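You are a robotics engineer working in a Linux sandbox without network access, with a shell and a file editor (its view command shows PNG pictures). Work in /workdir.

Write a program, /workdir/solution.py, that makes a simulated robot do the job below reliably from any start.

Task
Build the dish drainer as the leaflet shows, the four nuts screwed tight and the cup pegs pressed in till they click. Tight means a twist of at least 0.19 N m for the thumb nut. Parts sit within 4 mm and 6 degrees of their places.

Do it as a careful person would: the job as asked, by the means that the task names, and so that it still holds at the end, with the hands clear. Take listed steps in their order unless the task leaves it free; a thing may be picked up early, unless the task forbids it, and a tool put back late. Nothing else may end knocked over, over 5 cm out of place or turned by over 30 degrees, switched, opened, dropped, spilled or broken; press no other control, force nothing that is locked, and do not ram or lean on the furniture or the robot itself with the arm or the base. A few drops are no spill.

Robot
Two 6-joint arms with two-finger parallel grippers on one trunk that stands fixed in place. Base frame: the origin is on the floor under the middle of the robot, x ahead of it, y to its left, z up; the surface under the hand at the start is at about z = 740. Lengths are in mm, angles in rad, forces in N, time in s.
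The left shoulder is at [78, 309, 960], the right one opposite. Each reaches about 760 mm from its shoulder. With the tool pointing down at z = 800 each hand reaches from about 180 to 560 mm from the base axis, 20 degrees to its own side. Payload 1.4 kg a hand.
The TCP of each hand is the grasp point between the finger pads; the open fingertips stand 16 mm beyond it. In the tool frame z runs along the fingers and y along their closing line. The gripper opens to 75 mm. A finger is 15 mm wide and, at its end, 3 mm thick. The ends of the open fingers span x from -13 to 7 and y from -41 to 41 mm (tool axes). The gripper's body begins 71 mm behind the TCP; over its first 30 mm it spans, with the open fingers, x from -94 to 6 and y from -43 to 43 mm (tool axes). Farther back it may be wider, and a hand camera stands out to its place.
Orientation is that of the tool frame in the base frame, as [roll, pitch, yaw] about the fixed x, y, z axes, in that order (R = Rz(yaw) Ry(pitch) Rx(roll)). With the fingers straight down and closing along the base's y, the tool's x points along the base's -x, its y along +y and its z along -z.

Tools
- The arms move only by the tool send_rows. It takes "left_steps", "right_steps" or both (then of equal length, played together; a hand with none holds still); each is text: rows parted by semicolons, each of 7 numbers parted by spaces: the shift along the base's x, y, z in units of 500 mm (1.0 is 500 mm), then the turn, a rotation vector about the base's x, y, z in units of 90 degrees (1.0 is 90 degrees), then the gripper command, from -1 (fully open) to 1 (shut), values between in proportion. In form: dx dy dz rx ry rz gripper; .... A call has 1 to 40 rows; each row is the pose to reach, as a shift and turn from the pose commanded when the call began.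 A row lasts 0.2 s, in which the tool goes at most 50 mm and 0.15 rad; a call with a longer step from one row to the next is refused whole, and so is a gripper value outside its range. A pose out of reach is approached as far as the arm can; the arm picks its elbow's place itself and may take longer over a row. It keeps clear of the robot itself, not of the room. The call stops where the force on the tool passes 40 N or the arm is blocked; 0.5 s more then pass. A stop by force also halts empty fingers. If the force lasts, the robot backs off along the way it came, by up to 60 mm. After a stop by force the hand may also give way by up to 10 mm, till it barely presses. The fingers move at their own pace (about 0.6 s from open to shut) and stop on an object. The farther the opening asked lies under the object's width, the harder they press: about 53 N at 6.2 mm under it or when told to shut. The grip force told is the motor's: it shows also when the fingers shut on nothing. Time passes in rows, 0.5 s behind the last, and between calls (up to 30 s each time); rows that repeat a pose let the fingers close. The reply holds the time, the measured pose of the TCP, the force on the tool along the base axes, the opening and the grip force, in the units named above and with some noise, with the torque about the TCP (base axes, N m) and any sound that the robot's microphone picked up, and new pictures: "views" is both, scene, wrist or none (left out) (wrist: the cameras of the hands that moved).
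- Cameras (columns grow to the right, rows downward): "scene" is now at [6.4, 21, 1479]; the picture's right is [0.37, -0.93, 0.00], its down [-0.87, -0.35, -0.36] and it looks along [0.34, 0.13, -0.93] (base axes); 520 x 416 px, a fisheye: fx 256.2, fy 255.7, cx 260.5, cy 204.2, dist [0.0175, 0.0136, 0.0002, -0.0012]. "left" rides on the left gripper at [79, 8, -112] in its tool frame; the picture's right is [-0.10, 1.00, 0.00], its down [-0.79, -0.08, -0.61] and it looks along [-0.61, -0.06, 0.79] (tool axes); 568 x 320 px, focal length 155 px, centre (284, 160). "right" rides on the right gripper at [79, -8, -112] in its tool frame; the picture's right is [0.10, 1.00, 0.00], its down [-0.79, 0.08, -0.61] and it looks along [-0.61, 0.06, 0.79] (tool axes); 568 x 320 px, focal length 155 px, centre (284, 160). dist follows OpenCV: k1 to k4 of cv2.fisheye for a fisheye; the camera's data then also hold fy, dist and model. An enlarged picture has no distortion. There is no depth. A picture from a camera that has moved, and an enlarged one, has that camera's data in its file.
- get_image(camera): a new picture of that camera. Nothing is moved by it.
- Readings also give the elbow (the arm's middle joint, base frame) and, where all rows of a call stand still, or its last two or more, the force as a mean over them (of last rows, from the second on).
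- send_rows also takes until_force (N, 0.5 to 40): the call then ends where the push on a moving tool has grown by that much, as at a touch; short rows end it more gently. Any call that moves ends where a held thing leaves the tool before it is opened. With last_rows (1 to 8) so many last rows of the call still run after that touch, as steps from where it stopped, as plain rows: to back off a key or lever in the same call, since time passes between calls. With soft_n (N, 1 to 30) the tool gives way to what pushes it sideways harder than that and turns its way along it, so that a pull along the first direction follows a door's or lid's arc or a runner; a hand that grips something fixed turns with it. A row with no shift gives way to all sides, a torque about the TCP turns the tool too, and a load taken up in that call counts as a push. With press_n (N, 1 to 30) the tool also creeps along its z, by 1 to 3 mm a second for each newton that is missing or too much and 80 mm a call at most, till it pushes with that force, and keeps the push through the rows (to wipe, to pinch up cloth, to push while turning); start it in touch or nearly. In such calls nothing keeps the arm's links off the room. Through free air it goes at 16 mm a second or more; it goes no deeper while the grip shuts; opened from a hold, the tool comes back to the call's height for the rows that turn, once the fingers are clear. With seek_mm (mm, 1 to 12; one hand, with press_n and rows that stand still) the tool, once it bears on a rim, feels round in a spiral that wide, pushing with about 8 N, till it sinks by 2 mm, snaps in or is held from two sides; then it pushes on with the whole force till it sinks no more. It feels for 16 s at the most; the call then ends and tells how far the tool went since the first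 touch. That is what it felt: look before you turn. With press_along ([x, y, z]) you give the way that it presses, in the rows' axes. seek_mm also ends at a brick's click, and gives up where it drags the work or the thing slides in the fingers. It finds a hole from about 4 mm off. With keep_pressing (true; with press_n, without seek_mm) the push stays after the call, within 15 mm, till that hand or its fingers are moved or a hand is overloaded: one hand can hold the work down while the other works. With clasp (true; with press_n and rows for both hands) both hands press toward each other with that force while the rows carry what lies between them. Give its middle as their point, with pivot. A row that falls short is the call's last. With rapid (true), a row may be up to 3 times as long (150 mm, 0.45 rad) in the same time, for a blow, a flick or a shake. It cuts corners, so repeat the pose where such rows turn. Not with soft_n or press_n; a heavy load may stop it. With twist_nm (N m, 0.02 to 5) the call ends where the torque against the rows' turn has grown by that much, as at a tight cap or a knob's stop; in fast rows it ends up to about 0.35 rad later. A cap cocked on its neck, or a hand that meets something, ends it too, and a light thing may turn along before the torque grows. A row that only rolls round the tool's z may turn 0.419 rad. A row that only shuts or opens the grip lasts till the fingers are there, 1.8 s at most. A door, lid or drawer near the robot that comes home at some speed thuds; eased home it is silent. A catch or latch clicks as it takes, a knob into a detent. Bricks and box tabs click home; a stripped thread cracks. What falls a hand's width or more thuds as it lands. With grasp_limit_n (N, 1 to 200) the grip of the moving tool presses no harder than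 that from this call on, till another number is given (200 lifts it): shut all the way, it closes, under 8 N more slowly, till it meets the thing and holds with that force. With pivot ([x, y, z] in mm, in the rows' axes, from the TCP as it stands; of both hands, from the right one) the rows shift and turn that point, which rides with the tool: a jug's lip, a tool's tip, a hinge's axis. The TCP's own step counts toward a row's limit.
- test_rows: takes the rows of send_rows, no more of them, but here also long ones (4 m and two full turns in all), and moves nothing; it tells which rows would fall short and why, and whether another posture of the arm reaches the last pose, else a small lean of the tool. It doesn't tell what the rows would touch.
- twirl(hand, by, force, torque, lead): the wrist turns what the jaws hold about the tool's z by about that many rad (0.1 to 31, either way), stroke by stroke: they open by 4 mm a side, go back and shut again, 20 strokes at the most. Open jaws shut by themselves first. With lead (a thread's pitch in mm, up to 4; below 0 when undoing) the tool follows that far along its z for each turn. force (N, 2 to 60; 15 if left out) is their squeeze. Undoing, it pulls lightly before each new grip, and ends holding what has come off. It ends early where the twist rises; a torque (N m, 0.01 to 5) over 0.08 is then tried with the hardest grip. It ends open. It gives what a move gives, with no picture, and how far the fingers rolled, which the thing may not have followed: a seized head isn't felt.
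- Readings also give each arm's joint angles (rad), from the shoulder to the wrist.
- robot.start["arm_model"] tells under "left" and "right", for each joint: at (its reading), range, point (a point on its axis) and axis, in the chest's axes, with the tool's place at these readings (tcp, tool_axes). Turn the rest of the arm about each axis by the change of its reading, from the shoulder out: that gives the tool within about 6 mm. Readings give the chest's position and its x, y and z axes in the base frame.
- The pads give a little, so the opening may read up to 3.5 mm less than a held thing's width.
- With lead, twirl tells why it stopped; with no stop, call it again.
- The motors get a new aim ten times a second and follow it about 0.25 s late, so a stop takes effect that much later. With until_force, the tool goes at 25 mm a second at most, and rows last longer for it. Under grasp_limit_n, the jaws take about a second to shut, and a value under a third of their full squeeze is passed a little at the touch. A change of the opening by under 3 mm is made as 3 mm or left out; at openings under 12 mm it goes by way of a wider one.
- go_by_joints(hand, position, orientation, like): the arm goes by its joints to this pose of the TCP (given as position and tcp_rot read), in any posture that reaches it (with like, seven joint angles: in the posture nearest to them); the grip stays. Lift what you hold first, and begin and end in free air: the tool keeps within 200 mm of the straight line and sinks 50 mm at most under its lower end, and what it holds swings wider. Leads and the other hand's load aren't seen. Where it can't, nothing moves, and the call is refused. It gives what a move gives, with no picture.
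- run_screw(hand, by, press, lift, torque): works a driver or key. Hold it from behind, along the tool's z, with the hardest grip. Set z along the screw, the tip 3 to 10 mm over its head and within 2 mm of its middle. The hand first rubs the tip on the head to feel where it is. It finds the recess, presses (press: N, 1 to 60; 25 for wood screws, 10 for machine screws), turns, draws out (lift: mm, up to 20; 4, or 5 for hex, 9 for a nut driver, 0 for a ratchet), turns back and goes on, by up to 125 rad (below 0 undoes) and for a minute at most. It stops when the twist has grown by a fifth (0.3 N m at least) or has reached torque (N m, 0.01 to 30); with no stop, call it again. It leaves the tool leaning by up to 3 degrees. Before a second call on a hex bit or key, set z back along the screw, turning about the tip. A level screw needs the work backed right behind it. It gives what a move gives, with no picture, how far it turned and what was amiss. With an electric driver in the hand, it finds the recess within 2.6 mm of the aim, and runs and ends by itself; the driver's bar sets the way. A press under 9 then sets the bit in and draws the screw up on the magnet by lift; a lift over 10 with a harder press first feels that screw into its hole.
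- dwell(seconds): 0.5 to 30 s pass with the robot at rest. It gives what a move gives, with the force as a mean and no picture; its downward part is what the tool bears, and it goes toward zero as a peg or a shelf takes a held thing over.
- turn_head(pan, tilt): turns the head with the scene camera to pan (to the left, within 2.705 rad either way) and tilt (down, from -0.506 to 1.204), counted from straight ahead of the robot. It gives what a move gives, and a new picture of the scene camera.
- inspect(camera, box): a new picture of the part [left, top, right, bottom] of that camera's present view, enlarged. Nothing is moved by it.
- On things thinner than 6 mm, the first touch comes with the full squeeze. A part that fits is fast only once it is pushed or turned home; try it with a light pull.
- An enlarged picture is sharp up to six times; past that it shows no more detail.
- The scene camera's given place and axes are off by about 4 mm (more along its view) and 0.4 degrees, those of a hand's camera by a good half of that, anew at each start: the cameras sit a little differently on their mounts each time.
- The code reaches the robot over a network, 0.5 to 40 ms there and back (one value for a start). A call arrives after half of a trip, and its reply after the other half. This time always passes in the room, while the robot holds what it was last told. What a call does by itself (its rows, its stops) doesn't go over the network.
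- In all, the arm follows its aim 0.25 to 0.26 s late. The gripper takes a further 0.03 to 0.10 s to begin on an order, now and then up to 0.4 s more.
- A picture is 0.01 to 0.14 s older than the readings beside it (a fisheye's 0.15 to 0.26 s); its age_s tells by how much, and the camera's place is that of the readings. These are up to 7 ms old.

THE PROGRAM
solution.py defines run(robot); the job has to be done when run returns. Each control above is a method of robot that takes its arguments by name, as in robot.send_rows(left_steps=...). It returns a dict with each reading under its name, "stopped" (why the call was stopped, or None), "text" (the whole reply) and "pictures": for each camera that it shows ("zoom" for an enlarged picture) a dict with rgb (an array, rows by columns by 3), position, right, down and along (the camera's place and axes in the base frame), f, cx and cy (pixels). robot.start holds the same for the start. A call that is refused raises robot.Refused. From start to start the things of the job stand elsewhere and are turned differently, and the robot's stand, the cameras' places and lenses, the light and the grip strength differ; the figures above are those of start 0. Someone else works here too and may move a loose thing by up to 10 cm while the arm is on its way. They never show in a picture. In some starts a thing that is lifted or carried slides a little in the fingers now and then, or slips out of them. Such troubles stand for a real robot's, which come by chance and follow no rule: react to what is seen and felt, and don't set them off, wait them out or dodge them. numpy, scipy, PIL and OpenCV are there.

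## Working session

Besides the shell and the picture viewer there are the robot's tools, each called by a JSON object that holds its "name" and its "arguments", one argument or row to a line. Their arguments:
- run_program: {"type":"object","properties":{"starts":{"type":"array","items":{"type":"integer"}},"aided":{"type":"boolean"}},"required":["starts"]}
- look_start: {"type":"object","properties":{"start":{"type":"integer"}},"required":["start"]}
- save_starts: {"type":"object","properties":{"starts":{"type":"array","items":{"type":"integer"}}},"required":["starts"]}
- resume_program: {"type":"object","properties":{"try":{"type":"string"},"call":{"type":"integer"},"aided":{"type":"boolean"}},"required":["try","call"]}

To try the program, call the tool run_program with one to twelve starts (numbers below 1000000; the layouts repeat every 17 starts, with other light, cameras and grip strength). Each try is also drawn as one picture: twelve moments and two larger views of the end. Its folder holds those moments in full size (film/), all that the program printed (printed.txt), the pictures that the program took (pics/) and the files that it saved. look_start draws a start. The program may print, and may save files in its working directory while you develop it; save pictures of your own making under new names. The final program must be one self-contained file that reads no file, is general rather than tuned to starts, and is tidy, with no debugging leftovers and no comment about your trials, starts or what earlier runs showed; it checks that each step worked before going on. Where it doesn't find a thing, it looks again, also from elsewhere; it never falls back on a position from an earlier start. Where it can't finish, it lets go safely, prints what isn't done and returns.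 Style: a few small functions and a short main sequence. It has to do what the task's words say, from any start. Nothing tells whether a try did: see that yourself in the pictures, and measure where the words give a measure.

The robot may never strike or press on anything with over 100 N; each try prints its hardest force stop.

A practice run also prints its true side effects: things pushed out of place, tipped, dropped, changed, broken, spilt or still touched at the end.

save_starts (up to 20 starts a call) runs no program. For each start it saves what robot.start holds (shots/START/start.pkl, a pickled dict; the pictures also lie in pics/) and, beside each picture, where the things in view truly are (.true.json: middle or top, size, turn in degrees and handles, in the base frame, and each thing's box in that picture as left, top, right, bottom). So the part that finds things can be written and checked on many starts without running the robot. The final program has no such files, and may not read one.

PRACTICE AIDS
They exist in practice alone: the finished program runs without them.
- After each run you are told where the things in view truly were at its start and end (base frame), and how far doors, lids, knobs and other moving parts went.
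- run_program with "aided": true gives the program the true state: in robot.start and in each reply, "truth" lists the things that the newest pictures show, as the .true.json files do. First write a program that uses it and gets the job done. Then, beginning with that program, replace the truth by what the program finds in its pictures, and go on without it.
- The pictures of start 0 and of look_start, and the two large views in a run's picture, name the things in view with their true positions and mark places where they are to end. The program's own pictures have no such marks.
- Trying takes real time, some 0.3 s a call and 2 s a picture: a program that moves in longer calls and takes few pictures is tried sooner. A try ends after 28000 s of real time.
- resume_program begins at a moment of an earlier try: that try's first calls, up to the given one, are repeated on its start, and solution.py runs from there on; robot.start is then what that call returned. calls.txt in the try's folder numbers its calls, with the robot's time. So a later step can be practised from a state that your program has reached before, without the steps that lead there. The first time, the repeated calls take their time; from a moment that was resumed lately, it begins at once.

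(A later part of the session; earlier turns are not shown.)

```bash
cd /workdir && ls && wc -l src/*.py && cat mk.sh && cat dev3.py && cat src/a_geom.py src/b_shapes.py
```

```text
arm0.py
arm1.py
ba.py
dbg.sh
dev.py
dev2.py
dev3.py
dry.py
dryall.sh
exp1.py
exp10.py
exp11.py
exp12.py
exp2.py
exp20.py
exp21.py
exp22.py
exp3.py
exp4.py
exp5.py
exp6.py
exp7.py
exp8.py
exp9.py
kin.py
lib.py
meas.py
mk.sh
mont.py
pics
runs
sh.py
shots
solution.py
src
start0
t1.py
t10.py
t11.py
t12.py
t13.py
t14.py
t15.py
t16.py
t17.py
t2.py
t20.py
t3.py
t4.py
t5.py
t6.py
t7.py
t8.py
t9.py
v
x1.py
  157 src/a_geom.py
  151 src/b_shapes.py
  238 src/c_vision.py
  172 src/d_hand.py
  150 src/e_survey.py
  218 src/f_plan.py
  144 src/g_world.py
  275 src/h_skills.py
  107 src/i_main.py
 1612 total
#!/bin/bash
# mk.sh [RUN CHECKPOINT] : dev build (src/*.py + dev3.py), optionally resuming from a pickled world
( cat src/[a-z]_*.py; cat dev3.py; if [ -n "$1" ]; then echo "def resumed(robot):
    world=restore(robot,'$1','$2'); ${3:-_run(robot,world)}"; fi ) > solution.py
import pickle, sys, glob, traceback, time
np.set_printoptions(precision=1,suppress=True,linewidth=220)
K=np.array([1,1,1,1e3,1e3,1e3]); SHOTS=[]; LINES=[]; CALLS=[0]
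TRUTH={}
def heard_text(r):
    return [l for l in r['text'].split('\n') if any(w in l.lower() for w in ('sound','click','thud','crack','heard'))]
class Count:
    def __init__(s,robot): s.r=robot; s.start=robot.start; s.Refused=robot.Refused
    def __getattr__(s,n):
        f=getattr(s.r,n)
        def g(**k):
            CALLS[0]+=1; r=f(**k)
            for t in r.get('truth') or []: TRUTH[t['name'],tuple(np.round(np.array(t['centre'][:2])/25))]=(CALLS[0],t)
            if r.get('stopped') and 'twist_nm' not in k: debug('STOPPED',r['stopped'])
            if n=='send_rows' and heard_text(r): debug('HEARD',heard_text(r))
            return r
        return g
_dbg=open('debug.txt','w')
def debug(*a,**k): print(*a,**k,file=_dbg,flush=True)
def snap(views,bodies,world,tag=''):
    sc=world.scene(); ims=[]
    for v in views:
        im=v.rgb.copy()
        for b in bodies:
            for p in Edges(b,v,sc,4).pixels().round().astype(int):
                if v.holds(p,0): im[p[1],p[0]]=(255,0,255)
        ims.append(im)
    im=np.hstack(ims); cv2.putText(im,f'{len(SHOTS)} {tag}',(4,14),0,.5,(255,255,0),1)
    cv2.imwrite(f's{len(SHOTS):03d}.jpg',im[...,::-1],[1,95]); debug(f'   [s{len(SHOTS)} c{CALLS[0]}]'); SHOTS.append(tag)
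for _c in (Body,Solid,Hand,World): setattr(sys.modules['__main__'],_c.__name__,_c); _c.__module__='__main__'
def checkpoint(world,name):
    r=world.robot; name=name.replace(' ','_')
    for o in world.hands+[world]: o.robot=None
    pickle.dump((world,CALLS[0]),open(name+'.pkl','wb')); debug('CHECKPOINT',name,CALLS[0])
    for o in world.hands+[world]: o.robot=r
def restore(robot,run,name):
    world,CALLS[0]=pickle.load(open(glob.glob(f'/workdir/runs/{run}*/{name}.pkl')[0],'rb'))
    for o in world.hands+[world]: o.robot=robot
    for b in world.kit+[world.trunk]+[b for h in world.hands for b in h.bodies]: b.solids=SHAPES.get(b.kind,[])
    return world
_run=run
def run(robot):
    t=time.time()
    try: (globals().get('resumed') or _run)(Count(robot))
    except Exception: debug(traceback.format_exc()); print(traceback.format_exc()[-400:])
    debug('TILTS',[(t['name'],t['centre'],t['tilt']) for c,t in TRUTH.values() if c>CALLS[0]-40 and t.get('tilt')])
    print('real time',round(time.time()-t))
import collections
import functools
import heapq
import itertools
import re

import cv2
import numpy as np
from scipy import ndimage
from scipy.spatial import ConvexHull
from scipy.spatial.transform import Rotation

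TABLE_Z = 740.0
UP = np.array([0.0, 0.0, 1.0])
SIDE = {"left": 1, "right": -1}


class Trouble(Exception):
    """A step did not work out."""


# ---------------------------------------------------------------- poses

def frame(position=(0, 0, 0), rotation=None):
    T = np.eye(4)
    T[:3, 3] = position
    if rotation is not None:
        T[:3, :3] = rotation
    return T


def rot(vector):
    return Rotation.from_rotvec(vector).as_matrix()


def rotvec(matrix):
    return Rotation.from_matrix(matrix[:3, :3]).as_rotvec()


def rx(a):
    c, s = np.cos(a), np.sin(a)
    return np.array([[1, 0, 0], [0, c, -s], [0, s, c]])


def ry(a):
    c, s = np.cos(a), np.sin(a)
    return np.array([[c, 0, s], [0, 1, 0], [-s, 0, c]])


def rz(a):
    c, s = np.cos(a), np.sin(a)
    return np.array([[c, -s, 0], [s, c, 0], [0, 0, 1]])


def inv(T):
    return frame(-T[:3, :3].T @ T[:3, 3], T[:3, :3].T)


def apply(T, points):
    return np.asarray(points, float) @ T[:3, :3].T + T[:3, 3]


def shifted(T, shift):
    return frame(shift) @ T


def raised(T, height):
    return shifted(T, (0, 0, height))


def turned(T, vector, about):
    R = rot(vector)
    return frame(about + R @ (T[:3, 3] - about), R @ T[:3, :3])


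def nudged(T, step):
    """T moved by six numbers along and about its own axes."""
    return T @ frame(step[:3], rot(step[3:]))


def gap(A, B):
    """The six numbers that nudge A to B."""
    D = inv(A) @ B
    return np.r_[D[:3, 3], rotvec(D)]


def on_table(x, y, yaw=0.0):
    return frame((x, y, TABLE_Z), rz(yaw))


def yaw_of(T):
    return np.arctan2(T[1, 0], T[0, 0])


def norm(v):
    return np.linalg.norm(v, axis=-1)


def unit(v):
    return v / np.maximum(norm(v), 1e-9)[..., None]


def wrap(a, period=2 * np.pi):
    return (a + period / 2) % period - period / 2


# ---------------------------------------------------------------- arm kinematics

UPPER_ARM, FOREARM, FOREARM_BEND = 264.0, np.hypot(245, 60), np.arctan2(60, 245)
WRIST_DROP, WRIST_TO_TCP = 74.0, np.array([44.0, 0.0, 166.3])
JOINT_RANGE = np.array([[-2.58, 3.01], [-1.53, 2.05], [0.035, 3.05], [-1.535, 1.535], [0.035, 3.1], [-2.059, 2.059]])
DOWN = np.diag([-1.0, 1.0, -1.0])


def shoulder(hand):
    return np.array([60.0, 300.0 * SIDE[hand], 960.0])


def chain(hand, q):
    """A point on each joint's axis, the axes, and the tool's pose."""
    s, quarter = SIDE[hand], np.pi / 2
    R1 = rz(-s * q[0])
    R2 = R1 @ ry(q[1])
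    R3 = R2 @ ry(q[2] - quarter)
    R4 = R3 @ ry(q[3] - quarter)
    R5 = R4 @ rx(s * (q[4] - quarter))
    R6 = R5 @ rz(s * q[5]) @ DOWN
    points = np.cumsum([shoulder(hand), R1[:, 0] * 20, R2[:, 2] * UPPER_ARM, R3 @ (245, 0, 60),
                        -R4[:, 2] * WRIST_DROP, np.zeros(3)], axis=0)
    axes = np.array([-s * UP, R1[:, 1], R1[:, 1], R1[:, 1], s * R4[:, 0], s * R5[:, 2]])
    return points, axes, frame(points[5] + R6 @ WRIST_TO_TCP, R6)


def joints_for(hand, T):
    """The joint angles, elbow up, that give one or many poses of the tool; not numbers where it is too far."""
    s = SIDE[hand]
    x, y, z = np.moveaxis(T[..., :3, 3] - T[..., :3, :3] @ WRIST_TO_TCP - shoulder(hand), -1, 0)
    heading, M = np.arctan2(y, x), T[..., :3, :3] @ DOWN
    cos, sin = np.cos(heading)[..., None], np.sin(heading)[..., None]
    ahead, aside = cos * M[..., 0, :] + sin * M[..., 1, :], cos * M[..., 1, :] - sin * M[..., 0, :]
    pitch, roll = np.arctan2(ahead[..., 2], M[..., 2, 2]), -np.arcsin(np.clip(aside[..., 2], -1, 1))
    r, z = np.hypot(x, y) - 20 + WRIST_DROP * np.sin(pitch), z + WRIST_DROP * np.cos(pitch)
    c = (r * r + z * z - UPPER_ARM ** 2 - FOREARM ** 2) / (2 * UPPER_ARM * FOREARM)
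    bend = np.arccos(np.where(abs(c) < 1, c, np.nan))
    lift = np.arctan2(r, z) - np.arctan2(FOREARM * np.sin(bend), UPPER_ARM + FOREARM * c)
    elbow = bend + FOREARM_BEND
    return np.stack([-s * heading, lift, elbow, pitch - lift - elbow + np.pi, s * roll + np.pi / 2,
                     s * np.arctan2(aside[..., 0], aside[..., 1])], -1)


def strain(q, margin=0.08):
    """A cost for coming near a joint's limit or a straight elbow; infinite beyond them."""
    room, bend = np.minimum(q - JOINT_RANGE[:, 0], JOINT_RANGE[:, 1] - q), q[..., 2] - FOREARM_BEND
    cost = 10 * (np.maximum(0.3 - room, 0) ** 2).sum(-1) + 5 * np.maximum(0.85 - bend, 0) ** 2
    return np.where((room.min(-1) > margin) & (bend > 0.22 + margin), cost, np.inf)


# ---------------------------------------------------------------- shapes of the kit (mm, foot at z = 0)

COLOURS = {"table": (165, 152, 128), "tray": (60, 68, 77), "wood": (160, 118, 66), "hole": (38, 26, 14),
           "pit": (22, 25, 28), "teal": (30, 135, 122), "white": (180, 176, 172), "steel": (150, 145, 142),
           "black": (30, 30, 30), "robot": (55, 53, 52), "shade": (112, 108, 100)}
PAINT = {name: i for i, name in enumerate(COLOURS)}


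class Solid:
    """A convex piece of a part. Its outline is matched in pictures if it is traced."""

    def __init__(self, points, paint, traced=True, bulk=True):
        self.paint, self.traced, self.bulk = PAINT[paint], traced, bulk
        hull = ConvexHull(np.asarray(points, float))
        self.planes, face = np.unique(hull.equations.round(4) + 0.0, axis=0, return_inverse=True)
        face = face.ravel()
        edges = [(*np.delete(hull.simplices[i], k), face[i], face[j]) for i, others in enumerate(hull.neighbors)
                 for k, j in enumerate(others) if i < j and face[i] != face[j]]
        edges = np.array(edges)
        self.ends, self.faces = hull.points[edges[:, :2]], edges[:, 2:]
        self.corners = hull.points[hull.vertices]
        self.centre = (self.corners.min(0) + self.corners.max(0)) / 2
        self.radius = norm(self.corners - self.centre).max()


def corners(x, y, z):
    return np.array(list(itertools.product(x, y, z)), float)


def lathe(x, y, profile, sides=24):
    """Points of a round body about an upright axis, from (radius, height) pairs."""
    a = np.arange(sides) * 2 * np.pi / sides
    grow = 2 / (1 + np.cos(np.pi / sides))
    return np.vstack([np.c_[x + grow * r * np.cos(a), y + grow * r * np.sin(a), np.full(sides, z)] for r, z in profile])


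def spot(x, y, z, radius, paint="hole", traced=True):
    """The mouth of a hole."""
    return Solid(lathe(x, y, [(radius, z - 0.02), (radius, z + 0.02)], 16 if radius < 10 else 36), paint, traced, bulk=False)


def rod(a, b, radius, sides=12):
    a, b = np.array(a, float), np.array(b, float)
    axis = unit(b - a)
    u = unit(np.cross(axis, (1, 0, 0) if abs(axis[0]) < 0.9 else (0, 1, 0)))
    ring = lathe(0, 0, [(radius, 0)], sides) @ np.array([u, np.cross(axis, u), axis])
    return np.vstack([a + ring, b + ring])


def rounded_box(x, y, z, r):
    steps = [(0, 1, 1), (0.3, 0.3, 1)]
    cuts = {p for step in steps for p in itertools.permutations(step)}
    return np.vstack([corners(*[(lo + r * c, hi - r * c) for (lo, hi), c in zip((x, y, z), cut)]) for cut in cuts])


FLOOR, RIM_TOP, STUD_TOP, SOCKET_TOP, RING_TOP = 8.8, 16.0, 40.3, 24.0, 18.0
RAIL_Y, STUD_X = (78.0, -2.0), 125.0
SOCKETS = [(-110.0, -66.0), (-45.0, -66.0), (20.0, -66.0)]
RING = (100.0, -66.0)
HOOP_X = [-85.0, -51.0, -17.0, 17.0, 51.0, 85.0]
RAIL_HEIGHT, THREAD, HOOP_SPAN = 20.0, 6.2, 80.0
HOLDER_TOP, PEG_HOLDER_TOP = 34.0, 20.0


def base_shape():
    solids = [Solid(corners((-150, 150), (-110, 110), (0, FLOOR)), "tray", False)]
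    for s in (-1, 1):
        solids.append(Solid(corners((-150, 150), (s * 106, s * 110), (0, RIM_TOP)), "tray"))
        solids.append(Solid(corners((s * 146, s * 150), (-110, 110), (0, RIM_TOP)), "tray"))
        for y in RAIL_Y:
            solids.append(Solid(lathe(s * STUD_X, y, [(3, FLOOR), (3, 28)], 12), "tray", False))
            solids.append(Solid(lathe(s * STUD_X, y, [(3, 28), (3, STUD_TOP - 1), (2, STUD_TOP)], 16), "steel"))
    for x, y in SOCKETS:
        solids += [Solid(lathe(x, y, [(11, FLOOR), (11, SOCKET_TOP - 1)]), "tray", False), spot(x, y, SOCKET_TOP - 1, 6.3, "pit")]
    return solids + [Solid(lathe(*RING, [(33, FLOOR), (33, RING_TOP)]), "tray", False)]


def rail_shape():
    holes = [spot(x, 0, z, 3.4) for x in [-STUD_X, STUD_X] + HOOP_X for z in (0, RAIL_HEIGHT)]
    return [Solid(corners((-140, 140), (-12, 12), (0, RAIL_HEIGHT)), "wood")] + holes


def nut_shape():
    return [Solid(lathe(0, 0, [(12.2, 0), (12.7, 0.6), (12.7, 13.4), (12.2, 14)]), "black")]


def hoop_shape(height, paint):
    solids, wire = [Solid(rounded_box((-6, 6), (-27.6, 27.6), (height - 13, height), 2), paint)], height - 6.5
    for s in (-1, 1):
        y = s * HOOP_SPAN / 2
        bend = [(0, y, wire - 10), (0, y - s * 3, wire - 3), (0, y - s * 10, wire), (0, y - s * 13, wire)]
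        solids.append(Solid(rod((0, y, 0), bend[0], 2.5), "steel"))
        solids += [Solid(rod(a, b, 2.5, 6), "steel", False) for a, b in zip(bend, bend[1:])]
    return solids


def peg_shape():
    return [Solid(lathe(0, 0, [(6, 0), (6, 14)]), "wood"), Solid(lathe(0, 0, [(8, 14), (8, 85)]), "wood"),
            Solid(lathe(0, 0, [(8.3, 85), (8.3, 95.5), (4.6, 99.3)]), "teal")]


def pot_shape():
    return [Solid(lathe(0, 0, [(28, 0), (28, 80)], 36), "white"), spot(0, 0, 80, 25.5, "shade")]


def divider_shape():
    return [Solid(lathe(0, 0, [(23.4, 0), (23.4, 3.7)], 32), "teal"),
            Solid(corners((-20.6, 20.6), (-1.3, 1.3), (3, 73.5)), "teal"),
            Solid(rounded_box((-10.6, 10.6), (-5.7, 5.7), (73.5, 99), 2), "teal")]


def hoop_holder_shape():
    holes = [spot(42 * (i - 2.5), s * HOOP_SPAN / 2, HOLDER_TOP, 3.4, traced=False) for i in range(6) for s in (-1, 1)]
    return [Solid(corners((-125, 125), (-55, 55), (0, HOLDER_TOP)), "wood")] + holes


def peg_holder_shape():
    return [Solid(corners((-80, 80), (-30, 30), (0, PEG_HOLDER_TOP)), "wood")]


def finger_shape(s):
    """One finger, in the tool frame, with its pad at y = 0."""
    sections = [((-3.6, 3.2), 1.5, 16), ((-7, 6), 2.5, 14.8), ((-27, 5.3), 7.6, -11), ((-48.5, 6.3), 24.5, -53),
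                ((-40, 5), 12, -22), ((-94, 6), 20, -42), ((-94, 6), 24, -58)]
    cuts = [corners(x, (0, s * thick), (z,)) for x, thick, z in sections]
    return [Solid(np.vstack(cuts[:3]), "robot"), Solid(np.vstack(cuts[2:4]), "robot"), Solid(np.vstack(cuts[4:]), "robot", False)]


def palm_shape():
    """The gripper's body, the wrist behind it and the camera on its rod."""
    return [Solid(corners((-94, 6), (-48, 48), (-85, -55)), "robot", False),
            Solid(lathe(-44, 0, [(32, -200), (32, -85)], 12), "robot", False),
            Solid(corners((-44, 80), (-12, 12), (-128, -118)), "robot", False),
            Solid(corners((0, 26), (-22, 22), (-13, 13)) @ ry(0.91).T + (80, 0, -113), "robot", False)]


def trunk_shape():
    """The plate that carries the arms, and the arms' feet."""
    feet = [Solid(lathe(*shoulder(hand)[:2], [(50, 840), (50, 990)], 12), "robot", False) for hand in SIDE]
    return feet + [Solid(corners((-200, 165), (-450, 450), (785, 840)), "robot", False)]


SHAPES = {"base": base_shape(), "rail": rail_shape(), "nut": nut_shape(), "tall hoop": hoop_shape(121, "teal"),
          "low hoop": hoop_shape(86, "white"), "peg": peg_shape(), "pot": pot_shape(), "divider": divider_shape(),
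          "hoop holder": hoop_holder_shape(), "peg holder": peg_holder_shape(),
          "trunk": trunk_shape(),
          "finger+": finger_shape(1), "finger-": finger_shape(-1), "palm": palm_shape()}
ROUND = ("nut", "peg", "pot")
UPRIGHT = np.eye(4)
```

```bash
cd /workdir && cat src/c_vision.py src/d_hand.py
```

```text
# ---------------------------------------------------------------- matching the shapes to pictures

class Body:
    """Something with a pose: on its own, or riding on a parent."""

    def __init__(self, kind, local, parent=None):
        self.kind, self.solids = kind, SHAPES.get(kind, [])
        self.local, self.parent = local, parent

    @property
    def pose(self):
        return self.local if self.parent is None else self.parent.pose @ self.local

    @property
    def place(self):
        return self.pose[:3, 3]

    def put(self, pose, parent=None):
        self.local, self.parent = (pose if parent is None else inv(parent.pose) @ pose), parent

    def rides_on(self, other):
        return self is other or (self.parent is not None and self.parent.rides_on(other))


def camera_pose(picture):
    axes = np.column_stack([picture["right"], picture["down"], picture["along"]])
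    return frame(picture["position"], Rotation.from_matrix(axes).as_matrix())


TINT = np.array([[1 / 3, 1 / 3, 1 / 3], [1.5, 0, -1.5], [-1, 2, -1]])


def tint(rgb):
    """Log brightness and two hue measures, weighted so that shadows count for little."""
    return np.log(np.asarray(rgb, np.float32) + 12) @ TINT.T.astype(np.float32)


PAINT_TINT = tint(list(COLOURS.values()))


class View:
    """A pinhole picture and the body that stands for its camera."""

    def __init__(self, picture, camera):
        self.camera, self.rgb = camera, picture["rgb"]
        self.f, self.centre = picture["f"], np.array([picture["cx"], picture["cy"]]) - 0.5
        self.size = np.array(self.rgb.shape[1::-1])
        self.smooth = cv2.GaussianBlur(self.rgb.astype(np.float32), (0, 0), 0.7)

    def project(self, points):
        p = apply(inv(self.camera.pose), points)
        return self.centre + self.f * p[..., :2] / np.maximum(p[..., 2:], 1e-3), p[..., 2]

    def rays(self, pixels):
        xy = (np.asarray(pixels, float) - self.centre) / self.f
        return unit(np.concatenate([xy, np.ones_like(xy[..., :1])], -1)) @ self.camera.pose[:3, :3].T

    def at_height(self, pixels, z):
        d, o = self.rays(pixels), self.camera.place
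        return o + d * (z - o[2]) / d[..., 2:]

    def holds(self, pixels, margin=2):
        return ((pixels > margin) & (pixels < self.size - 1 - margin)).all(-1)

    def sample(self, pixels):
        p = pixels.astype(np.float32)
        return cv2.remap(self.smooth, p[..., 0], p[..., 1], cv2.INTER_LINEAR, borderMode=cv2.BORDER_REPLICATE)


def cast(bodies, origin, rays):
    """Distance and paint of the first thing that each ray meets."""
    depth, paint = np.full(len(rays), 1e5), np.full(len(rays), PAINT["table"])
    for body in bodies:
        T = inv(body.pose)
        o, d = apply(T, origin), rays @ T[:3, :3].T
        for solid in body.solids:
            v = solid.centre - o
            near = np.nonzero(v @ v - (d @ v) ** 2 < solid.radius ** 2)[0]
            if not len(near):
                continue
            rate = d[near] @ solid.planes[:, :3].T + 1e-12
            t = -(solid.planes[:, :3] @ o + solid.planes[:, 3]) / rate
            enter, leave = np.where(rate < 0, t, -1e9).max(1), np.where(rate > 0, t, 1e9).min(1)
            hit = (enter < leave) & (enter > 0) & (enter < depth[near])
            depth[near[hit]], paint[near[hit]] = enter[hit], solid.paint
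    return depth, paint


def outline(body, view, spacing):
    """Points along the outlines of a body's solids, about spacing pixels apart, with the way the outline runs."""
    T = body.pose
    eye = apply(inv(T), view.camera.place)
    ends, paints = [np.zeros((0, 2, 3))], []
    for solid in body.solids:
        if solid.traced:
            front = (solid.planes[:, :3] @ eye + solid.planes[:, 3] > 0)[solid.faces]
            e = solid.ends[front[:, 0] != front[:, 1]]
            wrong_way = np.cross(e[:, 1] - e[:, 0], e[:, 0] - eye) @ (solid.centre - eye) > 0
            e[wrong_way] = e[wrong_way, ::-1]
            ends.append(e)
            paints += [solid.paint] * len(e)
    ends = np.concatenate(ends)
    run = ends[:, 1] - ends[:, 0]
    length = np.cumsum(np.r_[0, norm(run) * view.f / norm(ends.mean(1) - eye) / spacing])
    marks = np.arange(0.5, length[-1])
    i = np.searchsorted(length, marks) - 1
    points = ends[i, 0] + run[i] * ((marks - length[i]) / np.diff(length)[i])[:, None]
    return apply(T, points), unit(run[i]) @ T[:3, :3].T, np.array(paints, int)[i]


class Edges:
    """The stretches of a body's outline that a view should show, and the change of colour across each."""

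    def __init__(self, body, view, scene, spacing=4.0):
        self.body, self.view = body, view
        points, run, paint = outline(body, view, spacing)
        pixels, depth = view.project(points)
        keep = (depth > 20) & view.holds(pixels)
        points, run, paint, pixels = points[keep], run[keep], paint[keep], pixels[keep]
        across = unit(view.project(points + 0.2 * run)[0] - pixels)[:, ::-1] * (1, -1)
        eye = view.camera.place
        depth, seen = cast(scene, eye, view.rays(np.vstack([pixels + k * across for k in (-0.5, 0.5, 2.5)])))
        depth, seen, distance = depth.reshape(3, -1), seen.reshape(3, -1), norm(points - eye)
        keep = ((seen[0] == paint) & (seen[1] != paint) & (seen[1] == seen[2]) & (depth[0] > distance - 12)
                & (depth[1] > distance - 2.5 * distance / view.f - 1))
        change = PAINT_TINT[seen[1]] - PAINT_TINT[paint]
        keep &= norm(change) > 0.3
        self.points, self.across, self.change = apply(inv(body.pose), points[keep]), across[keep], change[keep]
        self.per_mm = view.f / distance[keep]

    def pixels(self):
        return self.view.project(apply(self.body.pose, self.points))[0]

    def responses(self, reach):
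        """How well the picture shows the expected change of colour, at offsets across the outline."""
        offsets = np.arange(-reach - 2, reach + 2.5)
        self.start = self.pixels()
        self.colours = self.view.sample(self.start[:, None] + offsets[:, None] * self.across[:, None])
        tints = tint(self.colours)
        step = tints[:, 2:] - tints[:, :-2]
        along = np.einsum("nkc,nc->nk", step, unit(self.change))
        return along * np.clip(along / (norm(step) + 1e-3), 0, 1) / norm(self.change)[:, None]

    def match(self, reach):
        """Finds the picture's edge near each point, to a fraction of a pixel."""
        if not len(self.points):
            self.found, self.good = np.zeros((0, 2)), np.zeros(0, bool)
            return
        response = self.responses(reach)
        inner, rows = response[:, 1:-1], np.arange(len(response))
        peak = (inner >= response[:, :-2]) & (inner >= response[:, 2:])
        score = np.where(peak, np.minimum(inner, 0.5), 0) / (1 + (np.arange(-reach, reach + 1) / (reach + 1)) ** 2)
        k = score.argmax(1)
        near = self.colours[rows[:, None], k[:, None] + np.arange(5)]
        rise = np.maximum(np.einsum("nkc,nc->nk", np.diff(near, axis=1), unit(near[:, 4] - near[:, 0])), 0) ** 2
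        offset = k - reach + rise @ np.arange(-1.5, 2) / (rise.sum(1) + 1e-6)
        self.found, self.good = self.start + offset[:, None] * self.across, score[rows, k] > 0.1

    def misses(self):
        return ((self.found - self.pixels()) * self.across).sum(1)

    def slopes(self, body):
        """How the points move across the outline, in pixels, when a body is nudged."""
        sign = self.body.rides_on(body) - self.view.camera.rides_on(body)
        if not sign:
            return np.zeros((len(self.points), 6))
        world, C, B = apply(self.body.pose, self.points), self.view.camera.pose, body.pose
        p = apply(inv(C), world)
        push = np.c_[self.across, -(self.across * p[:, :2]).sum(1) / p[:, 2]] * (self.view.f / p[:, 2:])
        push = sign * push @ C[:3, :3].T @ B[:3, :3]
        return np.c_[push, np.cross(apply(inv(B), world), push)]


def best_nudge(view, traced, body, steps, scene, blur=1.5, spacing=4.0):
    """Moves a body by that one of the steps which lays the outlines best on the view's edges. Returns its score."""
    edges = [Edges(b, view, scene, spacing) for b in traced]
    count = sum(len(e.points) for e in edges)
    if count < 6:
        return 0.0
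    tints = cv2.GaussianBlur(tint(view.rgb), (0, 0), blur)
    slope = np.concatenate(np.gradient(tints, axis=(1, 0)), axis=2) * 2.5 * blur
    steps = np.asarray(steps, float)
    moves = np.tile(np.eye(4), (len(steps), 1, 1))
    moves[:, :3, :3], moves[:, :3, 3] = rot(steps[:, 3:]), steps[:, :3]
    moves = body.pose @ moves @ inv(body.pose)
    to_camera = inv(view.camera.pose) @ (np.linalg.inv(moves) if view.camera.rides_on(body) else moves)
    score = np.zeros(len(steps))
    for e in edges:
        points = apply(e.body.pose, e.points)
        p = points @ to_camera[:, :3, :3].transpose(0, 2, 1) + to_camera[:, None, :3, 3]
        pixels = view.centre + view.f * p[..., :2] / np.maximum(p[..., 2:], 1)
        u, v = np.moveaxis(np.clip(pixels.round(), 0, view.size - 1).astype(int), -1, 0)
        want = (e.across[:, :, None] * e.change[:, None] / norm(e.change)[:, None, None] ** 2).reshape(-1, 6)
        score += (np.clip(np.einsum("snk,nk->sn", slope[v, u], want), -0.2, 0.6) * view.holds(pixels)).sum(1)
    body.local = nudged(body.local, steps[score.argmax()])
    return score.max() / count / 0.6


def lattice(*spans):
    """Steps on a grid: for each of the six numbers (reach, count), or 0."""
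    return np.array(list(itertools.product(*[np.linspace(-s[0], s[0], s[1]) if s else [0.0] for s in spans])))


def loose(body, *spreads):
    """Says how far (mm and rad, in its own axes) a body may lie from where it is now believed to be."""
    return body, body.local, np.ravel(spreads)


def fit(views, traced, slack, scene, reaches=(6, 3, 2), spacing=4.0):
    """Moves the loose bodies in slack till the outlines of the traced bodies lie on the edges in the views.
    Each outline may also be a little too wide or narrow. Returns the share of each that was found,
    and how firmly the pictures fix the first loose body."""
    free, believed, spreads = zip(*slack)
    stiffness = 1 / np.maximum(np.concatenate([*spreads, [0.25] * len(traced)]), 1e-6) ** 2
    for reach in reaches:
        edges = [Edges(body, view, scene, spacing) for view in views for body in traced]
        spans = [round(reach * np.sqrt(max(e.per_mm.sum() / (len(e.points) + 1), 1))) for e in edges]
        for e, span in zip(edges, spans):
            e.match(span)
        spans = np.repeat(spans, [len(e.points) for e in edges])
        good = np.concatenate([e.good for e in edges])
        rough = np.concatenate([0.5 + 0.15 * e.per_mm for e in edges])
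        for width in np.maximum(spans * np.array([[0.6], [0.4], [0.25], [0.15]]), rough):
            miss = np.concatenate([e.misses() for e in edges])
            J = np.vstack([np.column_stack([e.slopes(b) for b in free] + [e.per_mm * (e.body is b) for b in traced])
                           for e in edges])
            weighted = J.T * (good * 0.12 / rough ** 2 / (1 + (miss / width) ** 2) ** 2)
            pull = np.concatenate([gap(body.local, T) for body, T in zip(free, believed)] + [np.zeros(len(traced))])
            step = np.linalg.solve(weighted @ J + np.diag(stiffness), weighted @ miss + stiffness * pull)
            for body, part in zip(free, step[:-len(traced)].reshape(-1, 6)):
                body.local = nudged(body.local, part)
    share = {}
    for body in traced:
        hits = np.concatenate([e.good & (abs(e.misses()) < 1 + 0.5 * e.per_mm) for e in edges if e.body is body])
        share[body] = hits.sum() / max(len(hits), 8)
    return share, (weighted @ J)[:6, :6]


# ---------------------------------------------------------------- one arm with its gripper and camera

FULL_OPENING = 75.0
TOOL_TO_WRIST = frame(-WRIST_TO_TCP)
PAD = np.array([-1.5, 0, 9])
PLAY = np.array([1.0, 1.0, 1.0, 0.009, 0.009, 0.009])
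JOINT_STIFFNESS = np.array([400e3, 400e3, 400e3, 10e3, 10e3, 10e3])
UNKNOWN_ARM = np.array([7.0, 7.0, 7.0, 0.06, 0.06, 0.05])


def tool_pose(point, heading=0.0, tilt=0.0):
    """Fingers down at a point, the camera looking toward the heading, the tips leaning that way by the tilt."""
    return frame(point, rz(heading) @ ry(-tilt) @ DOWN)


def eased(count):
    u = np.arange(1, count + 1) / count
    return 0.3 * u + 0.7 * (u - np.sin(2 * np.pi * u) / (2 * np.pi))


class Hand:
    """Poses given to its methods are true ones; the joints' zero errors and play lie between them and the readings."""

    def __init__(self, robot, name):
        self.robot, self.name = robot, name
        self.zero, self.shift, self.play = np.zeros(6), np.zeros(3), np.eye(4)
        self.sightings, self.errand = [], None
        self.wrist = Body("wrist", np.eye(4))
        self.tool = Body("palm", inv(TOOL_TO_WRIST), self.wrist)
        self.fingers = [Body(kind, np.eye(4), self.tool) for kind in ("finger+", "finger-")]
        self.pinch = Body("pinch", frame(PAD), self.tool)
        self.bodies, self.held, self.grip, self.snapped = [self.tool] + self.fingers, None, -1.0, False
        self.note(robot.start)
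        self.aim = self.read
        self.camera = Body("camera", inv(self.read) @ camera_pose(robot.start["pictures"][name]), self.tool)

    def note(self, reply):
        """Takes in the readings of a reply."""
        self.reply, key = reply, self.name + "_"
        self.snapped |= bool(re.search("heard:.*(snap|click)", reply["text"]))
        self.read = frame(reply[key + "position"], Rotation.from_euler("xyz", reply[key + "tcp_rot"]).as_matrix())
        self.opening, self.force = reply[key + "opening"], np.array(reply[key + "contact_force"])
        self.joints = self.joints_near(self.read, np.delete(reply[key + "joint angles"], 2))
        self.wrist.local = self.true_pose(self.joints) @ self.play @ TOOL_TO_WRIST
        for finger, s in zip(self.fingers, (1, -1)):
            finger.local = frame((0, s * max(self.opening, 0) / 2, 0))
        return reply

    def joints_near(self, T, otherwise):
        q = joints_for(self.name, T)
        return q if abs(q - otherwise).max() < 0.05 else otherwise

    def true_pose(self, joints):
        return shifted(chain(self.name, joints + self.zero)[2], self.shift)

    def joints_to(self, T):
        return joints_for(self.name, shifted(T, -self.shift)) - self.zero

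    def reading_at(self, T):
        """What the arm would read with the tool truly at T."""
        q = self.joints_to(T @ inv(self.play))
        if np.isnan(q).any():
            raise Trouble(f"the {self.name} hand cannot reach {T[:3, 3].round()}")
        return chain(self.name, q)[2]

    @property
    def pose(self):
        return self.tool.pose

    def send(self, aims, **options):
        for i in range(0, len(aims), 40):
            rows = [np.r_[(T[:3, 3] - self.aim[:3, 3]) / 500, rotvec(T @ inv(self.aim)) / (np.pi / 2), self.grip]
                    for T in aims[i:i + 40]]
            text = ";".join(" ".join(f"{v:.6f}" for v in row) for row in rows)
            try:
                reply = self.note(self.robot.send_rows(**{self.name + "_steps": text}, **options))
            except self.robot.Refused as refusal:
                raise Trouble(f"a move was refused: {refusal}")
            self.aim = self.read if reply["stopped"] else aims[i:i + 40][-1]
            if self.held and self.opening < GRIPS[self.held.kind].width - 5:
                raise Trouble(f"the {self.held.kind} is not in the {self.name} hand")
            if reply["stopped"]:
                break
        return reply

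    def glide(self, at, pace, hold=1, **options):
        """Follows the aims at(u), u from 0 to 1, at no more than pace mm a row."""
        marks = [at(u) for u in np.linspace(0, 1, 9)]
        steps = np.array([gap(A, B) for A, B in zip(marks, marks[1:])])
        count = int(8 * 1.7 * max(norm(steps[:, :3]).max() / pace, norm(steps[:, 3:]).max() / min(0.12, pace / 200))) + 1
        return self.send([at(u) for u in eased(count)] + [marks[-1]] * hold, **options)

    def swing(self, route, pace=40):
        """Goes through a list of joint postures."""
        self.play = np.eye(4)
        for goal in route:
            start = self.joints_near(self.aim, self.joints)
            reply = self.glide(lambda u: chain(self.name, start + u * (goal - start))[2], pace, hold=0)
            if reply["stopped"]:
                raise Trouble(f"the {self.name} arm was stopped: {reply['stopped']}")

    def slide(self, aim, pace=20, **options):
        """Moves the aim in a straight line."""
        start, step = self.aim, gap(self.aim, aim)
        return self.glide(lambda u: nudged(start, u * step), pace, **options)

    def go(self, T, pace=20, **options):
        return self.slide(self.reading_at(T), pace, **options)

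    def settle(self, T, point=None, within=0.3, tries=4):
        """Goes to T and takes out what the joints' friction leaves, till a point that rides with the tool is in place."""
        goal = self.reading_at(T)
        point = np.zeros(3) if point is None else apply(inv(T), point)
        self.slide(goal if norm(goal[:3, 3] - self.read[:3, 3]) > 3 else self.aim @ inv(self.read) @ goal, 10)
        for _ in range(tries):
            miss = apply(goal, point) - apply(self.read, point)
            if norm(miss * (1, 1, 0.5)) < within:
                break
            self.send([shifted(self.aim, 0.8 * miss)])

    def push(self, force):
        """Bends the soft joints so that the pads push with that force, and with no other."""
        points, axes, T = chain(self.name, self.joints)
        torques = np.cross(axes, apply(T, PAD) - points) @ force
        return self.slide(chain(self.name, self.joints + torques / JOINT_STIFFNESS)[2], 6, hold=2)

    def set_opening(self, width, **options):
        self.grip = float(np.clip(1 - 2 * width / FULL_OPENING, -1, 1))
        return self.send([self.aim] * 2, **options)

    def view(self):
        reply = self.send([self.aim], views="wrist")
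        return View(reply["pictures"][self.name], self.camera)

    def keep_play(self):
        """Keeps what a picture has shown about the tool's pose for the next small moves."""
        self.play = inv(self.true_pose(self.joints)) @ self.pose

    def learn(self, information):
        """Refits the joints' zero errors with one more sighting: the tool's pose now, known to that information."""
        noise = np.linalg.inv(information + 1e-6 * np.eye(6)) + np.diag(PLAY ** 2)
        self.sightings.append((self.joints, self.wrist.pose, np.linalg.inv(noise)))
        prior = np.diag(1 / np.array([0.02, 0.02, 0.02, 0.06, 0.04, 0.04, 4, 4, 1.5]) ** 2)
        for _ in range(3):
            H, g = prior.copy(), -prior @ np.r_[self.zero, self.shift]
            for q, seen, weight in self.sightings:
                points, axes, T = chain(self.name, q + self.zero)
                W = shifted(T, self.shift) @ TOOL_TO_WRIST
                R = W[:3, :3]
                J = np.block([[R.T @ np.cross(axes, points[5] - points).T, R.T], [R.T @ axes.T, np.zeros((3, 3))]])
                miss = gap(W, seen)
                weight = weight / (1 + miss @ weight @ miss / 30)
                H, g = H + J.T @ weight @ J, g + J.T @ weight @ miss
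            step = np.linalg.solve(H, g)
            self.zero, self.shift = self.zero + step[:6], self.shift + step[6:]
        self.play = np.eye(4)
        self.note(self.reply)


def enlarge(robot, name, view, points, margin=6.0):
    """An enlarged view around some points; None if they lie outside the view."""
    pixels, depth = view.project(np.reshape(points, (-1, 3)))
    pixels = pixels[(depth > 20) & view.holds(pixels, 0)]
    if not len(pixels):
        return None
    low, high = pixels.min(0) - margin, pixels.max(0) + margin
    half = view.size / 2 * np.clip(((high - low) / view.size).max(), 1 / 6, 1)
    middle = np.clip((low + high) / 2, half, view.size - half)
    box = [int(v) for v in np.r_[middle - half, middle + half]]
    return View(robot.inspect(camera=name, box=box)["pictures"]["zoom"], view.camera)
```

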